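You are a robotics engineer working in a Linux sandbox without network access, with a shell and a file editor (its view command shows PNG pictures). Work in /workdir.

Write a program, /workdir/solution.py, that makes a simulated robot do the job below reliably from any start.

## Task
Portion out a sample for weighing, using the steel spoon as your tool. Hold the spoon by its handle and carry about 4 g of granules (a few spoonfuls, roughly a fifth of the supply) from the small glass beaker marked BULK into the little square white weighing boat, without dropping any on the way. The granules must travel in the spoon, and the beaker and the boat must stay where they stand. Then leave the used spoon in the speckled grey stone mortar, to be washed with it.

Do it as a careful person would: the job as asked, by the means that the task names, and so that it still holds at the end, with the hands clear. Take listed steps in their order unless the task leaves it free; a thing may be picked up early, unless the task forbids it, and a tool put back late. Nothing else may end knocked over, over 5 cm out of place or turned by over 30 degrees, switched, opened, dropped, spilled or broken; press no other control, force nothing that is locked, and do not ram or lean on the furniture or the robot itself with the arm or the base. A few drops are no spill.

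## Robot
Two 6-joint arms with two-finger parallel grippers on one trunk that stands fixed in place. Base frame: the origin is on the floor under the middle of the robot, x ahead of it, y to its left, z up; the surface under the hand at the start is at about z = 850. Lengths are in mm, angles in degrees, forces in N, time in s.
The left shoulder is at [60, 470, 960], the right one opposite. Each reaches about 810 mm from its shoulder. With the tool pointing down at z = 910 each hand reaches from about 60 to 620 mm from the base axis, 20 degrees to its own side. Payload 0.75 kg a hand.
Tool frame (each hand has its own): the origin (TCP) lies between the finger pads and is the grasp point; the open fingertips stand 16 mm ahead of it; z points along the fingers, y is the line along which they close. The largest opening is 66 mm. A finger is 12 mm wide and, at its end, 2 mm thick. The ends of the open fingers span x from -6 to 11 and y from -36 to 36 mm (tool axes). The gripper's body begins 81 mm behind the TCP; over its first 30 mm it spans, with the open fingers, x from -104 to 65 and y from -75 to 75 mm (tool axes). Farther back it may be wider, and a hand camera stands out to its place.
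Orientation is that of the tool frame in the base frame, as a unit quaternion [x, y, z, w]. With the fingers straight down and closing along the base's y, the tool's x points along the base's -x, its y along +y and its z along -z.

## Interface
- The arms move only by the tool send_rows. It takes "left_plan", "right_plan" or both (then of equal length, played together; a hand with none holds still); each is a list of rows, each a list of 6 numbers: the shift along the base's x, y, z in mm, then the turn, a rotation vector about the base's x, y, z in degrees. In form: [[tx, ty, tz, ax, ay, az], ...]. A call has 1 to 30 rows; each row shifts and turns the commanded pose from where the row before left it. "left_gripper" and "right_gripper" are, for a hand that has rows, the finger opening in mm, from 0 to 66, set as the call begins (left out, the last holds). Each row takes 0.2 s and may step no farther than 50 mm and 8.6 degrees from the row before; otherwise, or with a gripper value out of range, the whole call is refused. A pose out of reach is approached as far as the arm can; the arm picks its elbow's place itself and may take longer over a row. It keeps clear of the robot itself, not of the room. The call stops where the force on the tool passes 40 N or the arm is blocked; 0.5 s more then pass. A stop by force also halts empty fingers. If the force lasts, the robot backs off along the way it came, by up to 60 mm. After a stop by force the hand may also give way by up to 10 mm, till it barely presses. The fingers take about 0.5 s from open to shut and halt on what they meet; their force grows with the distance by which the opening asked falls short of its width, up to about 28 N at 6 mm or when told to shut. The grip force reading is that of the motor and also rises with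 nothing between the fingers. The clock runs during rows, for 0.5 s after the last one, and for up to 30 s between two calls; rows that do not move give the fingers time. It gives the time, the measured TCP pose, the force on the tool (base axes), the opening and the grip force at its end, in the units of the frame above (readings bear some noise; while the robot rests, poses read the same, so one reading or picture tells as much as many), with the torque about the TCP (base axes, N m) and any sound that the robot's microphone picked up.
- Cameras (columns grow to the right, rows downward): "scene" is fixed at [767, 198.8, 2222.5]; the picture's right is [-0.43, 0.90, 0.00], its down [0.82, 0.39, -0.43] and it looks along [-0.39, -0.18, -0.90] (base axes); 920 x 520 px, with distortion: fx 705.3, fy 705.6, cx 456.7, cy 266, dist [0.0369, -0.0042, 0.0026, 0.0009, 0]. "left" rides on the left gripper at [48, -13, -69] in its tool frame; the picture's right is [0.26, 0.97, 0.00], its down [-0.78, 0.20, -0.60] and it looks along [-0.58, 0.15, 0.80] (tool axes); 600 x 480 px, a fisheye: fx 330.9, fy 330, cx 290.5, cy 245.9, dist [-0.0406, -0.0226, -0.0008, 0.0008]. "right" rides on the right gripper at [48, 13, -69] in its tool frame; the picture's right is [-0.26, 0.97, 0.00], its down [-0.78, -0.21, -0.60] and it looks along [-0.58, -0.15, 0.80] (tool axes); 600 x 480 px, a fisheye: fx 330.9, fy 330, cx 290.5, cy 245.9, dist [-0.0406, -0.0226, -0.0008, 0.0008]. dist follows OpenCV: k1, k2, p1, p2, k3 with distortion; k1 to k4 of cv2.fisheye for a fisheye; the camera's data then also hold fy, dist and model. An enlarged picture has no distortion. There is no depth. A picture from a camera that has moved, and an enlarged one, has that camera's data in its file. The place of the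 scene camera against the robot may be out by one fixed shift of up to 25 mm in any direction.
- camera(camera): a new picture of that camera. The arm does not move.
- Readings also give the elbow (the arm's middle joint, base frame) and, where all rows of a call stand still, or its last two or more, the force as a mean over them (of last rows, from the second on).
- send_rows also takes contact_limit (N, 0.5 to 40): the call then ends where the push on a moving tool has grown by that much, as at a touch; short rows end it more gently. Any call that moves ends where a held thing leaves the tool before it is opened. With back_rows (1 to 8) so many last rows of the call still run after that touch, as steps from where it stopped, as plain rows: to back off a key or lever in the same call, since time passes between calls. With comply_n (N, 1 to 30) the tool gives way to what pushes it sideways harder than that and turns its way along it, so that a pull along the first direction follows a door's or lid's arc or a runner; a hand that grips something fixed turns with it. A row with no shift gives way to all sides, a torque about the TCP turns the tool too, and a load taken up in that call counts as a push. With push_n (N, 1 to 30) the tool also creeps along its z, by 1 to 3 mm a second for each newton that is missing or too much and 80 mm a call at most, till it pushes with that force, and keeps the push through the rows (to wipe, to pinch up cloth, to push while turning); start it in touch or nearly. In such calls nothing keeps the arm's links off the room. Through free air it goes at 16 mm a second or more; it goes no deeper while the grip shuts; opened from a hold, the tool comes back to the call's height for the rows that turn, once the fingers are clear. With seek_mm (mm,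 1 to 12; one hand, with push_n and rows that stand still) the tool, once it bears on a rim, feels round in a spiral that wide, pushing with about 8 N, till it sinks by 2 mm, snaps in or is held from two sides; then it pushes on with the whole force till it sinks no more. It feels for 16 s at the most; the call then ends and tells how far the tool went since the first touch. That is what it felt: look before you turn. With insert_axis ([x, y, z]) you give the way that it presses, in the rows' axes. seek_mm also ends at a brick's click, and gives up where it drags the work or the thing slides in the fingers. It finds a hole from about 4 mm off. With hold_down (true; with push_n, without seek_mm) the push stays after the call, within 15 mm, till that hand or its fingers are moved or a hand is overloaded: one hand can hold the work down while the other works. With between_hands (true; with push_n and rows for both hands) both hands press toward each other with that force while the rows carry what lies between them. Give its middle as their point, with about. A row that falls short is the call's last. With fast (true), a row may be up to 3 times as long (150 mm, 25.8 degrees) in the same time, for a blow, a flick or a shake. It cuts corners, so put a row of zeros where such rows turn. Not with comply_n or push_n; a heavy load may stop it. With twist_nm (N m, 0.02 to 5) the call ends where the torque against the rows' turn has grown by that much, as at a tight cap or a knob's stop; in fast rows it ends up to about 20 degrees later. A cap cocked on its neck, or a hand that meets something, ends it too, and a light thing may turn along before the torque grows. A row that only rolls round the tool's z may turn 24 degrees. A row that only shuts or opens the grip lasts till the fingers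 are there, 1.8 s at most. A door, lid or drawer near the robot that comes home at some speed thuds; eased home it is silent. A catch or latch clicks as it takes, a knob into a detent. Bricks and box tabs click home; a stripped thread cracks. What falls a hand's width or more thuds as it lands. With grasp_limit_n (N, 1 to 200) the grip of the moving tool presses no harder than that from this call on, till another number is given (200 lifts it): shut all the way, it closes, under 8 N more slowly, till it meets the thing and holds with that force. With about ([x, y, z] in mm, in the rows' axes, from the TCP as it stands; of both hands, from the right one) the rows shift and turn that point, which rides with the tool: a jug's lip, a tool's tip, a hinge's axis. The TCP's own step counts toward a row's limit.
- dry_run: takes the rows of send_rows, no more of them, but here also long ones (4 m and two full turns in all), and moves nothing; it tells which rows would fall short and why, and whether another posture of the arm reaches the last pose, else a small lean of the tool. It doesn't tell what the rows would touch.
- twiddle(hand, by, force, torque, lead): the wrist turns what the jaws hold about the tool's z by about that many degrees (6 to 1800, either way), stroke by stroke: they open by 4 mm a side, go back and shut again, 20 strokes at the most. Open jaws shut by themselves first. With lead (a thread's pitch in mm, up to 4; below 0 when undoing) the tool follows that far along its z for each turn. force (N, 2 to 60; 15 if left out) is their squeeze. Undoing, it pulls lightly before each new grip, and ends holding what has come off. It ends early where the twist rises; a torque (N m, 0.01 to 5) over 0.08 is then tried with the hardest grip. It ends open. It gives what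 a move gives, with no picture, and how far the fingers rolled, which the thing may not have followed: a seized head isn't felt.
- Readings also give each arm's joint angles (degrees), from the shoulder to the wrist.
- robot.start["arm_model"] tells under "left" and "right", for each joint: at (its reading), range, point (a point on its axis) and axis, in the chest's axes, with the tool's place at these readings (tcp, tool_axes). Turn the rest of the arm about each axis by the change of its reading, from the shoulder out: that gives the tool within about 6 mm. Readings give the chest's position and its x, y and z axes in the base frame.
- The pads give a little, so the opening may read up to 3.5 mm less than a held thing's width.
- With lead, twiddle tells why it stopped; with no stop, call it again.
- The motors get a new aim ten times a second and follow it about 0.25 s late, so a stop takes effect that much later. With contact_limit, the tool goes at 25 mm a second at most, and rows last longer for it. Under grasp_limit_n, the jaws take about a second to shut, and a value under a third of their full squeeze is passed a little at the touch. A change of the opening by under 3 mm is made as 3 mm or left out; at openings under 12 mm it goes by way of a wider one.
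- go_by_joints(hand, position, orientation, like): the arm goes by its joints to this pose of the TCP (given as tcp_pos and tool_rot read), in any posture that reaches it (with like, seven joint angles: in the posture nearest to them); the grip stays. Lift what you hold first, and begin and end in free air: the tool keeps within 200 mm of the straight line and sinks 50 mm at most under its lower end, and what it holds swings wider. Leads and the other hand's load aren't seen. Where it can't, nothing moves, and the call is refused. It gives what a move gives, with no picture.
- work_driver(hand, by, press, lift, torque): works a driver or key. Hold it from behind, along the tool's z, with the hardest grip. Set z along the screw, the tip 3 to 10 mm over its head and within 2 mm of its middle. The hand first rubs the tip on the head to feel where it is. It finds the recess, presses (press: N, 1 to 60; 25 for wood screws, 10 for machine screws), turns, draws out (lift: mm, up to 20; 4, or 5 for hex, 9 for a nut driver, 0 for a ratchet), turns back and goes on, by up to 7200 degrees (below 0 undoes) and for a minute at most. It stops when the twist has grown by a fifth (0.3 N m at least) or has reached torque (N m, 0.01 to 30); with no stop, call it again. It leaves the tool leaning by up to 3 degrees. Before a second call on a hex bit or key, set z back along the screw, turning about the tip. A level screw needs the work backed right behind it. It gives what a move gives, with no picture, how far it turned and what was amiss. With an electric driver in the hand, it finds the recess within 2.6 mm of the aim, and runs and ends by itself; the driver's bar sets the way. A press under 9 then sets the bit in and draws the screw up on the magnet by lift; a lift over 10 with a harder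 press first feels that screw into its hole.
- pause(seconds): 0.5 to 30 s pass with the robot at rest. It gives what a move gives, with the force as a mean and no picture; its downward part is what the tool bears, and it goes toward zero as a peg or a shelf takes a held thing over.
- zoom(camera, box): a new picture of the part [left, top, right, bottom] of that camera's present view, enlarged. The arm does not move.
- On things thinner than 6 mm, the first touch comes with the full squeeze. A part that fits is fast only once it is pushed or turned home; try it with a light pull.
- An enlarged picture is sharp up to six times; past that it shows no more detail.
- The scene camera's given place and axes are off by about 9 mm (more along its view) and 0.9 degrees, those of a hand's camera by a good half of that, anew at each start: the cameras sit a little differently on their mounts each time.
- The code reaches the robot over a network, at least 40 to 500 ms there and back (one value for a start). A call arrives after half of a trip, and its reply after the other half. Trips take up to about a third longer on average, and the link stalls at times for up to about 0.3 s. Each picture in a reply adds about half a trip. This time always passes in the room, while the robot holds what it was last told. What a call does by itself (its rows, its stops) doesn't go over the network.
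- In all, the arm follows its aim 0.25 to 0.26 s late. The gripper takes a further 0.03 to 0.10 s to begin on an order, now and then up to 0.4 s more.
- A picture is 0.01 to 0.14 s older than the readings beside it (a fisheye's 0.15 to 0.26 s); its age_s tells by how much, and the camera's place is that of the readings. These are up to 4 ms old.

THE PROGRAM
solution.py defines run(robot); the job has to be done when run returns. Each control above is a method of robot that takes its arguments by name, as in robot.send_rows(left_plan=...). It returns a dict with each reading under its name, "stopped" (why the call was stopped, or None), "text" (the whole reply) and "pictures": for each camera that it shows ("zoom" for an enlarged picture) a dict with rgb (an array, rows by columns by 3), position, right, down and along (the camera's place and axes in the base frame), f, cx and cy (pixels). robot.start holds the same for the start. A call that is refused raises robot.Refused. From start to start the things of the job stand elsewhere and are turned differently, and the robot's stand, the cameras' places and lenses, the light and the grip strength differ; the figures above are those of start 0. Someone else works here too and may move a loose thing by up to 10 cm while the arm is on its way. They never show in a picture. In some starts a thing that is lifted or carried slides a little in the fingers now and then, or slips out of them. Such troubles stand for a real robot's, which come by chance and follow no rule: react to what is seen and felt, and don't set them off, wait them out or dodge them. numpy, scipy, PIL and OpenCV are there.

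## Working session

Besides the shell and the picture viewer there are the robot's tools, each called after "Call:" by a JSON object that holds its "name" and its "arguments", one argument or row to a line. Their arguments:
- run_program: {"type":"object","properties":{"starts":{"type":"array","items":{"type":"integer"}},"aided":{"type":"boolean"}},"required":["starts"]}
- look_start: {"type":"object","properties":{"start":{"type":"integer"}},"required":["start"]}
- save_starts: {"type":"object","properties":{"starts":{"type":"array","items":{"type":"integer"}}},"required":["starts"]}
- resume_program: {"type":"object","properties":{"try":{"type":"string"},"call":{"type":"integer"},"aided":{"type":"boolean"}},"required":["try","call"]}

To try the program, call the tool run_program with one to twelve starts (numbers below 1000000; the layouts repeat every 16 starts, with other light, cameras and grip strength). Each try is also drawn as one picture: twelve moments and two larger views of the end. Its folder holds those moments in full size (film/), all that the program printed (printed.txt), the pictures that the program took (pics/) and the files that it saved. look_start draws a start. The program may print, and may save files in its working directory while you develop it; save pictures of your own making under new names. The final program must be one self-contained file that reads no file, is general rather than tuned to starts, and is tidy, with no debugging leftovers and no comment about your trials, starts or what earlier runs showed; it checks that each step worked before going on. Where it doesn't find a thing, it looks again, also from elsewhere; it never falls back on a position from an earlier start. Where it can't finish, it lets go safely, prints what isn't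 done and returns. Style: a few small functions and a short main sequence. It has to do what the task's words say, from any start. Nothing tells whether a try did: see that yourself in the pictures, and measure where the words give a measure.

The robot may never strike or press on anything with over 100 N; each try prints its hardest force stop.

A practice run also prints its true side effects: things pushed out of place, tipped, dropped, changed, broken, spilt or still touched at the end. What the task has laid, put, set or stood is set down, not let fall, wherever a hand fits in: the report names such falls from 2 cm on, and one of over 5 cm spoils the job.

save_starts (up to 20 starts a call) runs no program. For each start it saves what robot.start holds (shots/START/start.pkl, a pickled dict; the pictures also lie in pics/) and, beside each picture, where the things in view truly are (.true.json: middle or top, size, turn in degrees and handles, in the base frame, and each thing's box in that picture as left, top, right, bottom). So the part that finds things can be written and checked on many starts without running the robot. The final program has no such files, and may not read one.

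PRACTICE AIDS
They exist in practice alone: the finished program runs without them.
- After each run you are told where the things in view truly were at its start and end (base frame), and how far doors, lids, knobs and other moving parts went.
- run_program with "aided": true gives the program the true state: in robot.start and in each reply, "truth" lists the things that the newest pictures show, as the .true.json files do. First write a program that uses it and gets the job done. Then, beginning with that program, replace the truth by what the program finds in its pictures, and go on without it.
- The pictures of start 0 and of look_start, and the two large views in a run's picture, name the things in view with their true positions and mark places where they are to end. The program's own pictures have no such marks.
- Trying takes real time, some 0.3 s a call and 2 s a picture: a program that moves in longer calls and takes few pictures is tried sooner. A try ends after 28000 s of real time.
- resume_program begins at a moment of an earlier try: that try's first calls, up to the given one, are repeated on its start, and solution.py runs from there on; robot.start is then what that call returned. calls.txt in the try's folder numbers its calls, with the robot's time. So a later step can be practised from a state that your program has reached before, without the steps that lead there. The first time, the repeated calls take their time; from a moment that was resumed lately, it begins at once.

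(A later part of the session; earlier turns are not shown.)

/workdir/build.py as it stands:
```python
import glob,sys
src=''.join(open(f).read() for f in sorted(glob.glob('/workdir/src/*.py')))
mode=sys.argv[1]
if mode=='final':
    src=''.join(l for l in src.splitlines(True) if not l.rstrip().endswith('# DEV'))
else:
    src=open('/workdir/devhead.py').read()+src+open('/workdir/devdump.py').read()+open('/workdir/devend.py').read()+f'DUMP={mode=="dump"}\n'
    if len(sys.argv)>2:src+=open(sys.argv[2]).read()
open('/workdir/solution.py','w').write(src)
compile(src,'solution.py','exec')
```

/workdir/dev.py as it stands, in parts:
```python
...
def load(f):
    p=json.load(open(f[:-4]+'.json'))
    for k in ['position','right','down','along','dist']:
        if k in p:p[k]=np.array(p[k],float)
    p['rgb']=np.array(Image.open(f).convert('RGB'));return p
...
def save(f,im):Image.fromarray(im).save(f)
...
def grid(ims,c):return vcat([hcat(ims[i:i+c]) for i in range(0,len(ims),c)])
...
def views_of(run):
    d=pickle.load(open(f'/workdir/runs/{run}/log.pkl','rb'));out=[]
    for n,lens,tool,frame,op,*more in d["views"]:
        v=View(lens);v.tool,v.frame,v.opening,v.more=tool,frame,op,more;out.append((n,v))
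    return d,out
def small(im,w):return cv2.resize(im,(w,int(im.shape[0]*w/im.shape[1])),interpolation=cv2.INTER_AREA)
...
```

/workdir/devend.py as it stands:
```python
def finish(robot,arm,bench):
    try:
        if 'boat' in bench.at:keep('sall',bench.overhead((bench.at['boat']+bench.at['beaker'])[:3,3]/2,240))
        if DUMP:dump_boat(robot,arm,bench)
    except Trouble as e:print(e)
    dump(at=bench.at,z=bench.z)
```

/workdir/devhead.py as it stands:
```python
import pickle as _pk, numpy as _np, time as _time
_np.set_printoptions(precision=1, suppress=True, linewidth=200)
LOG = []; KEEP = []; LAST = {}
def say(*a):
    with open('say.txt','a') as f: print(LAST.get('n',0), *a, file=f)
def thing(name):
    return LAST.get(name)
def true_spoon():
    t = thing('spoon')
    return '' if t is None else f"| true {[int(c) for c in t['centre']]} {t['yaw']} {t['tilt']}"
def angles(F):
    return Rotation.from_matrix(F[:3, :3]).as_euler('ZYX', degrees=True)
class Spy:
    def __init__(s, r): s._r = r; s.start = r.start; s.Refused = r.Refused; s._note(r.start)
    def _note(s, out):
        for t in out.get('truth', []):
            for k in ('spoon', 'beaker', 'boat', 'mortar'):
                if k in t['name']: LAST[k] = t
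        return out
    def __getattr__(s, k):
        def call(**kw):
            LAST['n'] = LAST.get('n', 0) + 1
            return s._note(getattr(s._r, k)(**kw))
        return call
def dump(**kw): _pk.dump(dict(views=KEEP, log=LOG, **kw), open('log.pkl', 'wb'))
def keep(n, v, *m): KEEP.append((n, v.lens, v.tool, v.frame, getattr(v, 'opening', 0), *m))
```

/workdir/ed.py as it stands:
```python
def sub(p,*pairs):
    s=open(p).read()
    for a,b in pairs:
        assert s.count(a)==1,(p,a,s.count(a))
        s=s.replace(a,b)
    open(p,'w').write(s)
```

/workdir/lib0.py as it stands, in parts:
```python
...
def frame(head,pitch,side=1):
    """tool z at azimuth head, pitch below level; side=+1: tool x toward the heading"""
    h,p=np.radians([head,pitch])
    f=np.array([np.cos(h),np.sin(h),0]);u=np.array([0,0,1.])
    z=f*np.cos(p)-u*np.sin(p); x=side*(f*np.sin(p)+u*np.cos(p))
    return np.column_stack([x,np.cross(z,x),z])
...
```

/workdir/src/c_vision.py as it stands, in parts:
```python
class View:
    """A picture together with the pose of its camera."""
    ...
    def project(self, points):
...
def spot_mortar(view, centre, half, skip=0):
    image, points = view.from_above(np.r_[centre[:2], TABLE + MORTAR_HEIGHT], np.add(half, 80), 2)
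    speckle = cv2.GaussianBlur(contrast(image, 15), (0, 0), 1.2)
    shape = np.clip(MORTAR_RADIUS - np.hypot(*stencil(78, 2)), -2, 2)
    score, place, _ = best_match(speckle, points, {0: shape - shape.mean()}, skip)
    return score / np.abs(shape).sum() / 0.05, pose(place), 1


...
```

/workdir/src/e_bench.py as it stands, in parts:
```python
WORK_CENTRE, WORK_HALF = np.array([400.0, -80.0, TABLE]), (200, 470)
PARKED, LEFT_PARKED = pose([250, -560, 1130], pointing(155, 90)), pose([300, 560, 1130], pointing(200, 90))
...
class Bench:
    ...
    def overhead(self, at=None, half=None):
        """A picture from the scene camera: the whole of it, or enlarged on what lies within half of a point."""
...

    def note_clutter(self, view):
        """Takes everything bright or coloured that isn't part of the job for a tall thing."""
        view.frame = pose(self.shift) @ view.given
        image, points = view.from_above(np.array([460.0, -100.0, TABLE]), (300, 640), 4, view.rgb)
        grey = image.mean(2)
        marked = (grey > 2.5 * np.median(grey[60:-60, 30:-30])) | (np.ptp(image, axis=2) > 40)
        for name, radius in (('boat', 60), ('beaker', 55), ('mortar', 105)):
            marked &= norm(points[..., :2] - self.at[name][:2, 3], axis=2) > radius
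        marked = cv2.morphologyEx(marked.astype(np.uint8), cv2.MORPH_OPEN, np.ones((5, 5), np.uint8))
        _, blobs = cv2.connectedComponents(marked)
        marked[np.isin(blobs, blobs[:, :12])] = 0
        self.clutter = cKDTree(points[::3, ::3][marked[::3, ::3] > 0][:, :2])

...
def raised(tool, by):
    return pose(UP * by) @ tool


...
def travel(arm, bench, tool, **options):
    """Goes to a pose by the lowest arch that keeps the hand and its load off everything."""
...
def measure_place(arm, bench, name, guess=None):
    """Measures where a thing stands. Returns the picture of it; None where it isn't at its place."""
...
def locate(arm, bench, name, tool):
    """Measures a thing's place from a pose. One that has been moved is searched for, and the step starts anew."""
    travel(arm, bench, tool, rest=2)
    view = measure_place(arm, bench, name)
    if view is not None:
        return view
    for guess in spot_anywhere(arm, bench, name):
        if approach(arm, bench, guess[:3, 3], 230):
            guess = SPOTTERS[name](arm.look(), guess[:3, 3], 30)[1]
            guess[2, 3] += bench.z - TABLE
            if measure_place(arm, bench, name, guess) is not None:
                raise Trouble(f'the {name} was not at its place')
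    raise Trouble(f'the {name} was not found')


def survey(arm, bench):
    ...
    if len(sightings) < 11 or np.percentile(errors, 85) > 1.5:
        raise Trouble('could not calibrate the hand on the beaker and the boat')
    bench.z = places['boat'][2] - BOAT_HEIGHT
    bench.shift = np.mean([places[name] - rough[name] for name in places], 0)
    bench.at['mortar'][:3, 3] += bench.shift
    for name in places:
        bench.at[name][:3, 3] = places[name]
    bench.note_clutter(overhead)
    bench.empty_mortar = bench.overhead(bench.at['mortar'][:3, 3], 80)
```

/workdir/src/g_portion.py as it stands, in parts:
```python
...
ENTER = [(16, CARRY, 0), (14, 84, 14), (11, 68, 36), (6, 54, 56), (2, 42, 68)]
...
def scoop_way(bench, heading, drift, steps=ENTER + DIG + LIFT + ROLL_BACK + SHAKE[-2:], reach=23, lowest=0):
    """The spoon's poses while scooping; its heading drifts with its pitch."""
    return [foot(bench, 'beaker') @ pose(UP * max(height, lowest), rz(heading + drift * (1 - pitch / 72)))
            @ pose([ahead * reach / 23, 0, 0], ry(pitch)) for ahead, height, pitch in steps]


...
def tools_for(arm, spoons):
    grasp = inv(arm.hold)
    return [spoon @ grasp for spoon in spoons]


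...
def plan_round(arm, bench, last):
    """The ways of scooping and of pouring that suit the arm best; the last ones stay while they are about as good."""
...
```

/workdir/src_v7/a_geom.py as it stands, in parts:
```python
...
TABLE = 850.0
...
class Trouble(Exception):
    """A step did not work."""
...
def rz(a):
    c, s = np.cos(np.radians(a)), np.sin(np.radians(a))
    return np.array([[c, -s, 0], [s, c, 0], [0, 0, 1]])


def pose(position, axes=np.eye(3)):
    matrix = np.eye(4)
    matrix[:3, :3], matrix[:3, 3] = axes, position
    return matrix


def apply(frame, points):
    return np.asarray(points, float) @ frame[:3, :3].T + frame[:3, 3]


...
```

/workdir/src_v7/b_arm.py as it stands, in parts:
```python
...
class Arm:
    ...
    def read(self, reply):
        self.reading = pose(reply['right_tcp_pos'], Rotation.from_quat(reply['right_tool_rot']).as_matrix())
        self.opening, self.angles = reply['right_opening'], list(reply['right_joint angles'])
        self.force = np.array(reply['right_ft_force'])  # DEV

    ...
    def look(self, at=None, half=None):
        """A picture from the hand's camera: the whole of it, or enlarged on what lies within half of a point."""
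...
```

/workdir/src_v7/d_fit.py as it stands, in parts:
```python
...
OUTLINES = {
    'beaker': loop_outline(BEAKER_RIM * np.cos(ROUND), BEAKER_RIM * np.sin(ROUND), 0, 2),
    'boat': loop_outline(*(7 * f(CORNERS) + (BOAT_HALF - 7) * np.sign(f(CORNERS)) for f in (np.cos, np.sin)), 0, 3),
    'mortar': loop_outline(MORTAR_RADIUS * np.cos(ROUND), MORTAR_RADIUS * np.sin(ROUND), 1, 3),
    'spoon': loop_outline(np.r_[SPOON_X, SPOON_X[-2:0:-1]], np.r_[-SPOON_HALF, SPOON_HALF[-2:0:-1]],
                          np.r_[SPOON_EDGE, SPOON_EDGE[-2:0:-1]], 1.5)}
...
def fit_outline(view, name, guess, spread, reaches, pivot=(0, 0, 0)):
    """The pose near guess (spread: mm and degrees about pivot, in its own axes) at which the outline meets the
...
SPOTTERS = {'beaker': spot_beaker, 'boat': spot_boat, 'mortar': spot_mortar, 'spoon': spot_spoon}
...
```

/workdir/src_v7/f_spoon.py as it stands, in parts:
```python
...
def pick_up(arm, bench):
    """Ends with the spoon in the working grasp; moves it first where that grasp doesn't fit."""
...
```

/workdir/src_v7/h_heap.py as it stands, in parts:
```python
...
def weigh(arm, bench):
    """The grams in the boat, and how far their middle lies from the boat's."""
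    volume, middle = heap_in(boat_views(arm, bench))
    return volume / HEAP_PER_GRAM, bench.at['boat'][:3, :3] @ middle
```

View /workdir/runs/094_start269/film.png

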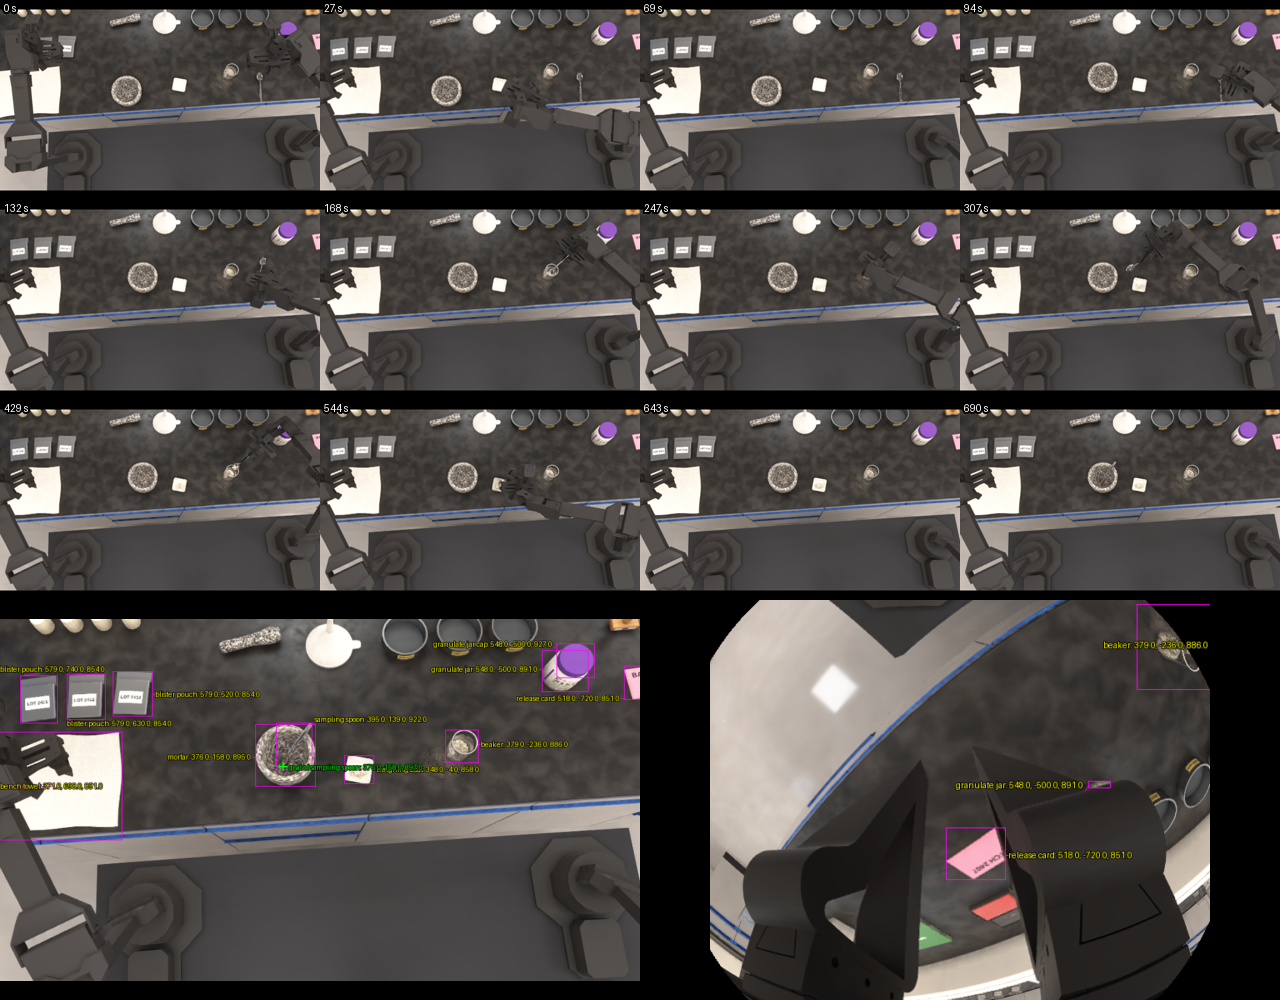

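```bash
cd /workdir && sed -n '88,110p' runs/094_start269/say.txt | cut -c1-160; grep calibration runs/094_start269/say.txt; cat > t50.py <<'E'
exec(open('dev.py').read())
d,V=views_of('094_start269');M=[v for n,v in V if n=='mortar'];ims=[]
r='runs/094_start269/pics/';F=sorted(glob.glob(r+'*scene.png'));print(F)
o=View(load(F[1]));rough=np.mean([SPOTTERS[k](o,WORK_CENTRE,WORK_HALF)[1][:3,3] for k in ('beaker','boat')],0)
shift=np.mean([d['at'][k][:3,3] for k in ('beaker','boat')],0)-rough
o=View(load(F[3]));o.frame[:3,3]+=shift;g=raised(spot_mortar(o,WORK_CENTRE,WORK_HALF)[1],d['z']-TABLE);print(g[:3,3],d['at']['mortar'][:3,3])
for v in M:
    f,s=max((fit_outline(v,'mortar',pose([x,y,0])@g,[6,6,1,.1,.1,5],(14,9,5,3)) for x,y in product((0,-8,8),repeat=2)),key=share_of)
    print(f[:3,3],s,v.more[0][:3,3]);im=v.rgb.copy()
    for F_,c in ((f,(255,0,0)),(v.more[0],(0,255,0))):
        for p in v.project(apply(F_,OUTLINES['mortar'][0])):cv2.circle(im,tuple(p.astype(int)),3,c,-1)
    ims.append(small(im,300))
save('v/a.png',grid(ims,4))
E
python t50.py
```

```text
244 boat [-0.9 -0.8 -0.1] 1.0 [348.0, -4.0, 858.0]
246 boat [ 1.7 -0.   0.1] 0.99 [348.0, -4.0, 858.0]
246 grams 3.92 [-2.8 -0.3  0. ] reach 22.6
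247 held 0 0.89 open 6.0 pinch [-0.6  0.8 12.7] [0.6 0.3 6.1] mid [281.9 -27.1 951.7] [90.8 12.9  6.3] | true [288, -36, 952] 90.0 15
249 mortar [-8.7  5.8 -0.3] 0.2 [376.0, 158.0, 895.0]
255 mortar [ 37.8 -88.4   4. ] 0.38 [376.0, 158.0, 895.0]
263 held 0 0.83 open 6.0 pinch [-0.8  0.7 12.8] [0.5 0.5 5.5] mid [ 368.8  -36.9 1043.2] [120.7   1.5   6.1] | true [376, -48, 1042] 120.0 8
264 held 0 0.82 open 6.0 pinch [-0.9  0.6 13.1] [0.4 0.4 5.6] mid [ 368.7  -36.8 1043. ] [120.7   1.4   6.2] | true [376, -48, 1042] 120.0 8
266 mortar [ 3.4 -7.8  0.4] 0.19 [376.0, 158.0, 895.0]
271 mortar [ 25.2 -89.7  -0.3] 0.36 [376.0, 158.0, 895.0]
279 held 0 0.81 open 6.0 pinch [-1.3  0.7 13. ] [0.4 0.5 5.2] mid [ 371.3  -40.6 1048.3] [120.4   1.4   5.3] | true [378, -52, 1048] 119.0 7
280 held 0 0.81 open 6.0 pinch [-1.2  0.6 13.2] [0.3 0.5 5.2] mid [ 371.3  -40.4 1048.2] [120.4   1.4   5.2] | true [378, -52, 1048] 119.0 7
282 mortar [ 3.4 -7.7  0.5] 0.23 [376.0, 158.0, 895.0]
287 mortar [ 47.8 -71.7  -0.3] 0.91 [376.0, 158.0, 895.0]
289 held 0 0.74 open 6.0 pinch [-1.6  0.6 12.8] [0.3 0.6 5.5] mid [ 334.3   68.1 1025.4] [105.2 -13.3   5.1] | true [343, 57, 1025] 104.0 15
290 held 0 0.76 open 6.0 pinch [-1.6  0.6 12.7] [0.3 0.8 5.5] mid [ 334.3   68.3 1025.6] [105.1 -13.1   5.1] | true [343, 57, 1025] 104.0 15
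292 mortar [-0.  -0.3 -0.5] 1.0 [376.0, 158.0, 895.0]
292 mortar way 661 (120, 56, -60, 24) [79.7 21.7 14.5]
292 tip over 15.86279375624135
298 inside [0.5 0.9 4.2] | true [385, 143, 935] 119.0 73
299 open | true [395, 139, 923] 126.0 48
301 left | true [395, 139, 922] 129.0 44 [376.0, 158.0, 895.0]
304 changed 6881
22 calibration 18 [ 0.  -0.7  0.1  3.7 -1.7 -2.3] [ 2.2  1.7 -5.7] [ 383.8 -224.4  924.3] [342.6   4.2 867.8] 2.9
['runs/094_start269/pics/000_scene.png', 'runs/094_start269/pics/003_scene.png', 'runs/094_start269/pics/040_scene.png', 'runs/094_start269/pics/295_scene.png', 'runs/094_start269/pics/312_scene.png', 'runs/094_start269/pics/328_scene.png']
[372.   166.   941.77] [366.32 166.62 940.9 ]
[364.77 167.08 941.97] 0.7941176470588235 [309.83 244.44 941.45]
[366.15 166.48 941.25] 0.9431818181818182 [356.33 150.23 945.8 ]
[365.24 166.75 941.68] 0.7941176470588235 [321.97 230.81 942.18]
[366.17 166.76 941.17] 0.9775280898876404 [343.73 148.86 941.47]
[365.23 166.96 941.8 ] 0.8235294117647058 [321.98 230.91 942.23]
[366.36 166.78 941.61] 0.9318181818181818 [366.36 166.92 941.43]
[366.28 166.5  941.13] 1.0 [366.32 166.62 940.9 ]
```

View /workdir/v/a.png

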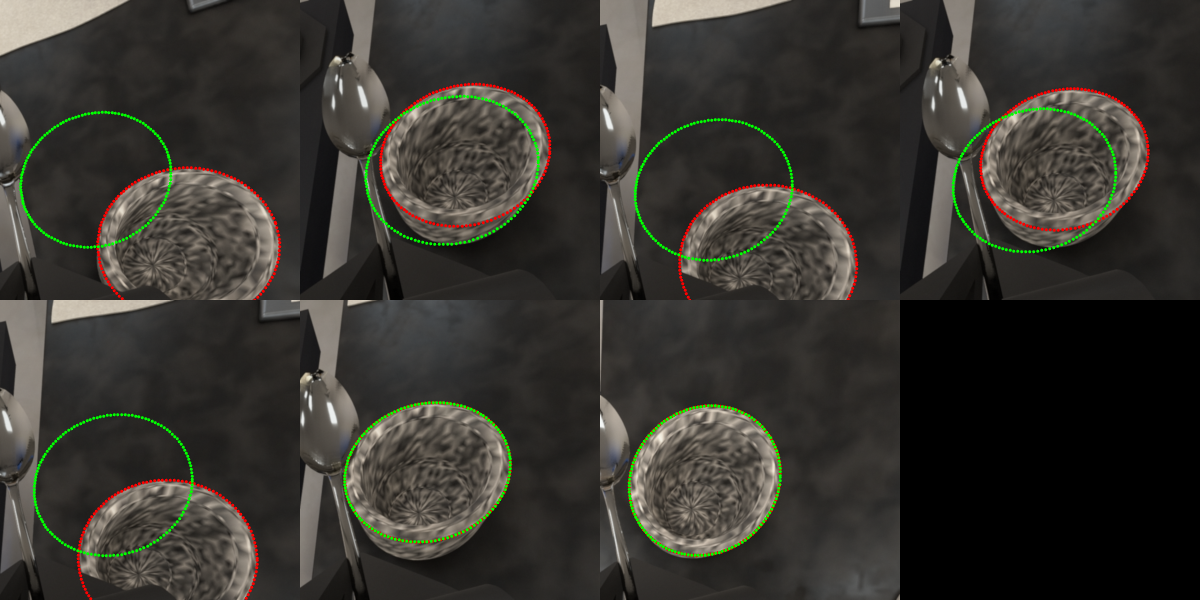

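```bash
cd /workdir && python - <<'E'
from ed import sub
sub('src/e_bench.py',
('''            guess = SPOTTERS[name](arm.look(), guess[:3, 3], 30)[1]
            guess[2, 3] += bench.z - TABLE
            if measure_place(arm, bench, name, guess) is not None:
                raise Trouble(f'the {name} was not at its place')
''','''            closer = SPOTTERS[name](arm.look(), guess[:3, 3], 30)[1]
            if any(measure_place(arm, bench, name, raised(place, bench.z - TABLE)) for place in (guess, closer)):
                travel(arm, bench, PARKED, rest=2)
                bench.note_empty_mortar()
                raise Trouble(f'the {name} was not at its place')
'''),
('''    def note_clutter(self, view):''','''    def note_empty_mortar(self):
        self.empty_mortar = self.overhead(self.at['mortar'][:3, 3], 80)

    def note_clutter(self, view):'''),
("    bench.empty_mortar = bench.overhead(bench.at['mortar'][:3, 3], 80)\n","    bench.note_empty_mortar()\n"))
E
awk 'length>120 && !/# DEV/' src/*
cat > inj7.py <<'E'
def portion(arm,bench):
    pick_up(arm,bench)
    rng=np.random.default_rng(int(abs(arm.zero).sum()*1000))
    for name in ('boat','beaker','mortar'):
        true=bench.at[name].copy()
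        bench.at[name]=pose(rz(rng.uniform(0,360))@[rng.uniform(40,70),0,0])@true
        say('INJECT',name,(bench.at[name]-true)[:3,3])
        if name!='mortar':
            try:
                if name=='boat':weigh(arm,bench)
                else:locate(arm,bench,name,tools_for(arm,scoop_way(bench,*plan,ENTER))[0]@pose([0,0,0]))
            except Trouble as t:print(t)
            print(name,'off by',(bench.at[name]-true)[:3,3].round(1))
            bench.at[name]=true
            if name=='boat':plan=plan_round(arm,bench,())[0]
E
python build.py dev inj7.py
```

```text
(no output)
```

Call:
{"name": "run_program", "arguments": {
  "starts": [0,3,8,10,13,15],
  "aided": true
}}

```text
start 0: the program ran to its end; ended at 189 s after 87 calls; force stops 0; side effects: none; picture: runs/095_start0/film.png
truly, at the start (base frame, mm): sampling spoon middle [358.0, -390.0, 857.0], turned 176.0 degrees; beaker middle [429.0, -215.0, 886.0], turned -27.0 degrees; weighing boat middle [374.0, -35.0, 858.0], turned 178.0 degrees; mortar middle [368.0, 181.0, 895.0], turned -114.0 degrees; blister pouch middle [578.0, 520.0, 854.0], turned -96.0 degrees; bench towel middle [371.0, 698.0, 851.0], its own corners [[250.0, 849.0, 852.0], [258.0, 551.0, 852.0], [482.0, 552.0, 851.0], [473.0, 849.0, 851.0]], 100% lying open; blister pouch middle [578.0, 630.0, 854.0], turned -91.0 degrees; granulate jar cap middle [548.0, -500.0, 927.0], turned -96.0 degrees; granulate jar middle [548.0, -500.0, 891.0], turned -96.0 degrees; blister pouch middle [578.0, 740.0, 854.0], turned -86.0 degrees
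truly, at the end (base frame, mm): sampling spoon middle [388.0, 160.0, 923.0], turned 127.0 degrees; beaker middle [429.0, -215.0, 886.0], turned -27.0 degrees; weighing boat middle [374.0, -35.0, 858.0], turned 178.0 degrees; mortar middle [368.0, 181.0, 895.0], turned -114.0 degrees; bench towel middle [371.0, 698.0, 851.0], its own corners [[250.0, 849.0, 852.0], [258.0, 551.0, 852.0], [482.0, 552.0, 851.0], [473.0, 849.0, 851.0]], 100% lying open; granulate jar cap middle [548.0, -500.0, 927.0], turned -96.0 degrees; blister pouch middle [578.0, 520.0, 854.0], turned -96.0 degrees; blister pouch middle [578.0, 630.0, 854.0], turned -91.0 degrees; granulate jar middle [548.0, -500.0, 891.0], turned -96.0 degrees; release card middle [518.0, -720.0, 851.0], turned -86.0 degrees; blister pouch middle [578.0, 740.0, 854.0], turned -86.0 degrees
truly, parts that move: prep bench fourth drawer slides from 0 (shut) to 380 (open) mm: 0 at the start, 0 to 0 on the way, 0 at the end; prep bench third top drawer slides from 0 (shut) to 380 (open) mm: 0 at the start, 0 to 0 on the way, 0 at the end
the boat was not at its place
boat off by [ 0.3  0.6 -2. ]
the beaker was not at its place
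beaker off by [ 0.5  0.2 -0. ]
stow: the mortar was not at its place

start 3: the program ran to its end; ended at 204 s after 94 calls; force stops 0; side effects: none; picture: runs/095_start3/film.png
truly, at the start (base frame, mm): sampling spoon middle [282.0, -270.0, 857.0], turned 113.0 degrees; beaker middle [294.0, -87.0, 886.0], turned -141.0 degrees; weighing boat middle [404.0, 27.0, 858.0], turned -18.0 degrees; mortar middle [413.0, 256.0, 895.0], turned -80.0 degrees; granulate jar cap middle [548.0, -350.0, 927.0], turned -96.0 degrees; granulate jar middle [548.0, -350.0, 891.0], turned -96.0 degrees
truly, at the end (base frame, mm): sampling spoon middle [402.0, 240.0, 917.0], turned 65.0 degrees; beaker middle [294.0, -87.0, 886.0], turned -141.0 degrees; weighing boat middle [404.0, 27.0, 858.0], turned -18.0 degrees; mortar middle [413.0, 256.0, 895.0], turned -80.0 degrees; marker pen middle [418.0, -770.0, 859.0], turned -60.0 degrees; release card middle [518.0, -570.0, 851.0], turned -86.0 degrees; blister pouch middle [578.0, 670.0, 854.0], turned -96.0 degrees; bench towel middle [371.0, 848.0, 851.0], its own corners [[250.0, 999.0, 852.0], [258.0, 701.0, 852.0], [482.0, 702.0, 851.0], [473.0, 999.0, 851.0]], 100% lying open; granulate jar cap middle [548.0, -350.0, 927.0], turned -96.0 degrees; granulate jar middle [548.0, -350.0, 891.0], turned -96.0 degrees
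truly, parts that move: prep bench fourth drawer slides from 0 (shut) to 380 (open) mm: 0 at the start, 0 to 0 on the way, 0 at the end
the boat was not at its place
boat off by [ 0.   0.6 -0.9]
the beaker was not at its place
beaker off by [-0.   0.9 -0. ]
stow: the mortar was not at its place

start 8: the program ran to its end; ended at 187 s after 92 calls; force stops 0; side effects: none; picture: runs/095_start8/film.png
truly, at the start (base frame, mm): sampling spoon middle [341.0, -200.0, 857.0], turned 107.0 degrees; beaker middle [447.0, -77.0, 886.0], turned -154.0 degrees; weighing boat middle [321.0, 52.0, 858.0], turned -70.0 degrees; mortar middle [323.0, 266.0, 895.0], turned 101.0 degrees
truly, at the end (base frame, mm): sampling spoon middle [342.0, 235.0, 927.0], turned 117.0 degrees; beaker middle [447.0, -77.0, 886.0], turned -154.0 degrees; weighing boat middle [321.0, 52.0, 858.0], turned -70.0 degrees; mortar middle [323.0, 266.0, 895.0], turned 101.0 degrees; bench towel middle [371.0, 798.0, 851.0], its own corners [[250.0, 949.0, 852.0], [258.0, 651.0, 852.0], [482.0, 652.0, 851.0], [473.0, 949.0, 851.0]], 100% lying open; blister pouch middle [578.0, 620.0, 854.0], turned -96.0 degrees; release card middle [518.0, -620.0, 851.0], turned -86.0 degrees; granulate jar cap middle [548.0, -400.0, 927.0], turned -96.0 degrees; marker pen middle [418.0, -820.0, 859.0], turned -60.0 degrees; granulate jar middle [548.0, -400.0, 891.0], turned -96.0 degrees
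truly, parts that move: prep bench fourth drawer slides from 0 (shut) to 380 (open) mm: 0 at the start, 0 to 0 on the way, 0 at the end; prep bench fifth drawer slides from 0 (shut) to 380 (open) mm: 0 at the start, 0 to 0 on the way, 0 at the end; prep bench third top drawer slides from 0 (shut) to 380 (open) mm: 0 at the start, 0 to 0 on the way, 0 at the end
the boat was not at its place
boat off by [-0.   1.3  0. ]
the beaker was not at its place
beaker off by [-0.7 -0.3 -0. ]
stow: the mortar was not at its place

start 10: the program ran to its end; ended at 234 s after 92 calls; force stops 0; side effects: none; picture: runs/095_start10/film.png
truly, at the start (base frame, mm): sampling spoon middle [373.0, -271.0, 857.0], turned 117.0 degrees; beaker middle [320.0, -94.0, 886.0], turned 47.0 degrees; weighing boat middle [420.0, -50.0, 858.0], turned -59.0 degrees; mortar middle [440.0, 225.0, 895.0], turned -55.0 degrees; granulate jar cap middle [548.0, -450.0, 927.0], turned -96.0 degrees; granulate jar middle [548.0, -450.0, 891.0], turned -96.0 degrees
truly, at the end (base frame, mm): sampling spoon middle [449.0, 186.0, 929.0], turned 100.0 degrees; beaker middle [320.0, -94.0, 886.0], turned 47.0 degrees; weighing boat middle [420.0, -50.0, 858.0], turned -59.0 degrees; mortar middle [440.0, 225.0, 895.0], turned -55.0 degrees; bench towel middle [371.0, 748.0, 851.0], its own corners [[250.0, 899.0, 852.0], [258.0, 601.0, 852.0], [482.0, 602.0, 851.0], [473.0, 899.0, 851.0]], 100% lying open; granulate jar cap middle [548.0, -450.0, 927.0], turned -96.0 degrees; blister pouch middle [578.0, 680.0, 854.0], turned -91.0 degrees; granulate jar middle [548.0, -450.0, 891.0], turned -96.0 degrees; release card middle [518.0, -670.0, 851.0], turned -86.0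 degrees; blister pouch middle [578.0, 790.0, 854.0], turned -86.0 degrees
truly, parts that move: prep bench fourth drawer slides from 0 (shut) to 380 (open) mm: 0 at the start, 0 to 0 on the way, 0 at the end
the boat was not at its place
boat off by [ 0.7  0.3 -0.7]
the beaker was not at its place
beaker off by [0.2 0.6 0. ]
stow: the mortar was not at its place

start 13: the program ran to its end; ended at 219 s after 119 calls; force stops 0; side effects: none; picture: runs/095_start13/film.png
truly, at the start (base frame, mm): sampling spoon middle [314.0, -372.0, 857.0], turned -4.0 degrees; beaker middle [385.0, -235.0, 886.0], turned -160.0 degrees; weighing boat middle [348.0, -4.0, 858.0], turned -105.0 degrees; mortar middle [320.0, 231.0, 895.0], turned -139.0 degrees; bench towel middle [371.0, 698.0, 851.0], its own corners [[250.0, 849.0, 852.0], [259.0, 551.0, 852.0], [482.0, 552.0, 851.0], [474.0, 848.0, 851.0]], 100% lying open; blister pouch middle [579.0, 520.0, 854.0], turned -96.0 degrees; blister pouch middle [579.0, 630.0, 854.0], turned -91.0 degrees
truly, at the end (base frame, mm): sampling spoon middle [346.0, 199.0, 930.0], turned 130.0 degrees; beaker middle [385.0, -235.0, 886.0], turned -160.0 degrees; weighing boat middle [348.0, -4.0, 858.0], turned -105.0 degrees; mortar middle [320.0, 231.0, 895.0], turned -139.0 degrees; bench towel middle [371.0, 698.0, 851.0], its own corners [[250.0, 849.0, 852.0], [259.0, 551.0, 852.0], [482.0, 552.0, 851.0], [474.0, 848.0, 851.0]], 100% lying open; granulate jar cap middle [548.0, -500.0, 927.0], turned -96.0 degrees; blister pouch middle [579.0, 520.0, 854.0], turned -96.0 degrees; blister pouch middle [579.0, 630.0, 854.0], turned -91.0 degrees; granulate jar middle [548.0, -500.0, 891.0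], turned -96.0 degrees; release card middle [518.0, -720.0, 851.0], turned -86.0 degrees; blister pouch middle [579.0, 740.0, 854.0], turned -86.0 degrees
truly, parts that move: prep bench fourth drawer slides from 0 (shut) to 380 (open) mm: 0 at the start, 0 to 0 on the way, 0 at the end
the boat was not at its place
boat off by [ 0.1  2.1 -2.5]
the beaker was not at its place
beaker off by [1.1 1.1 0. ]
stow: the mortar was not at its place

start 15: the program ran to its end; ended at 228 s after 125 calls; force stops 0; side effects: none; picture: runs/095_start15/film.png
truly, at the start (base frame, mm): sampling spoon middle [351.0, -250.0, 857.0], turned -100.0 degrees; beaker middle [365.0, -127.0, 886.0], turned 75.0 degrees; weighing boat middle [481.0, 36.0, 858.0], turned 80.0 degrees; mortar middle [374.0, 175.0, 895.0], turned 99.0 degrees; granulate jar cap middle [598.0, -450.0, 927.0], turned -96.0 degrees
truly, at the end (base frame, mm): sampling spoon middle [396.0, 139.0, 930.0], turned 116.0 degrees; beaker middle [365.0, -127.0, 886.0], turned 75.0 degrees; weighing boat middle [481.0, 36.0, 858.0], turned 80.0 degrees; mortar middle [374.0, 175.0, 895.0], turned 99.0 degrees; bench towel middle [421.0, 748.0, 851.0], its own corners [[300.0, 899.0, 852.0], [308.0, 601.0, 852.0], [532.0, 602.0, 851.0], [523.0, 899.0, 851.0]], 100% lying open; granulate jar cap middle [598.0, -450.0, 927.0], turned -96.0 degrees; blister pouch middle [628.0, 570.0, 854.0], turned -96.0 degrees; release card middle [568.0, -670.0, 851.0], turned -86.0 degrees; granulate jar middle [598.0, -450.0, 891.0], turned -96.0 degrees; blister pouch middle [628.0, 680.0, 854.0], turned -91.0 degrees
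truly, parts that move: prep bench fourth drawer slides from 0 (shut) to 380 (open) mm: 0 at the start, 0 to 0 on the way, 0 at the end; prep bench fifth drawer slides from 0 (shut) to 380 (open) mm: 0 at the start, 0 to 0 on the way, 0 at the end; prep bench third top drawer slides from 0 (shut) to 380 (open) mm: 0 at the start, 0 to 0 on the way, 0 at the end
the boat was not at its place
boat off by [ 0.6  0.2 -0.7]
the beaker was not at its place
beaker off by [-0.1  0.8  0. ]
stow: the mortar was not at its place
```

```bash
cd /workdir && for r in 094_start269 $(ls -d runs/07[0-2]_start* | head -8 | xargs -n1 basename); do [ -f runs/$r/say.txt ] && echo $r $(grep " boat " runs/$r/say.txt | head -4 | sed 's/.*boat \(\[[^]]*\]\).*/\1/'); done; grep -h changed runs/095*/say.txt | tr '\n' ' '; python build.py final && cp solution.py final_v8.py && cp -r src src_v8 && awk 'length>120' solution.py; grep -n -E "say\(|keep\(|DEV|LOG" solution.py
```

```text
094_start269 [-0.2 0.1 -3. ] [ 0.7 0.6 -0.5] [-0.6 1.3 -0.1] [-0.4 -0.8 -0.1]
072_start130 [ 0.8 -0.8 -1.2] [-1.6 1. -0.1] [-0.3 -0.6 -0.1] [ 1. 0.3 -0.1]
072_start143 [ 0.4 -0.8 -0.8] [-1.5 0.6 -0.2] [ 1.6 0.2 -0. ] [-1. -0. -0.]
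072_start146 [ 0.9 -0.5 -2.1] [-1.3 0.3 -0.2] [-0.4 -0.2 -0.1] [ 0.9 0.7 -0. ]
072_start148 [ 0.9 0. -0.7] [-1.6 0.1 -0.7] [ 0.2 -0.2 0.1] [ 0.6 0.5 -0. ]
072_start149 [-0.6 -0.4 -1.4] [ 1.1 0.9 -0.2] [-0.6 -0.9 -0.3] [-0.1 0.9 -0.2]
072_start150 [0.9 0.1 0. ] [-1.2 -1.1 -0.7] [0.8 1.8 0.3] [-0.1 -0.9 -0. ]
85 changed 1147 90 changed 995 117 changed 932 123 changed 1020 92 changed 1344 90 changed 1229 
```

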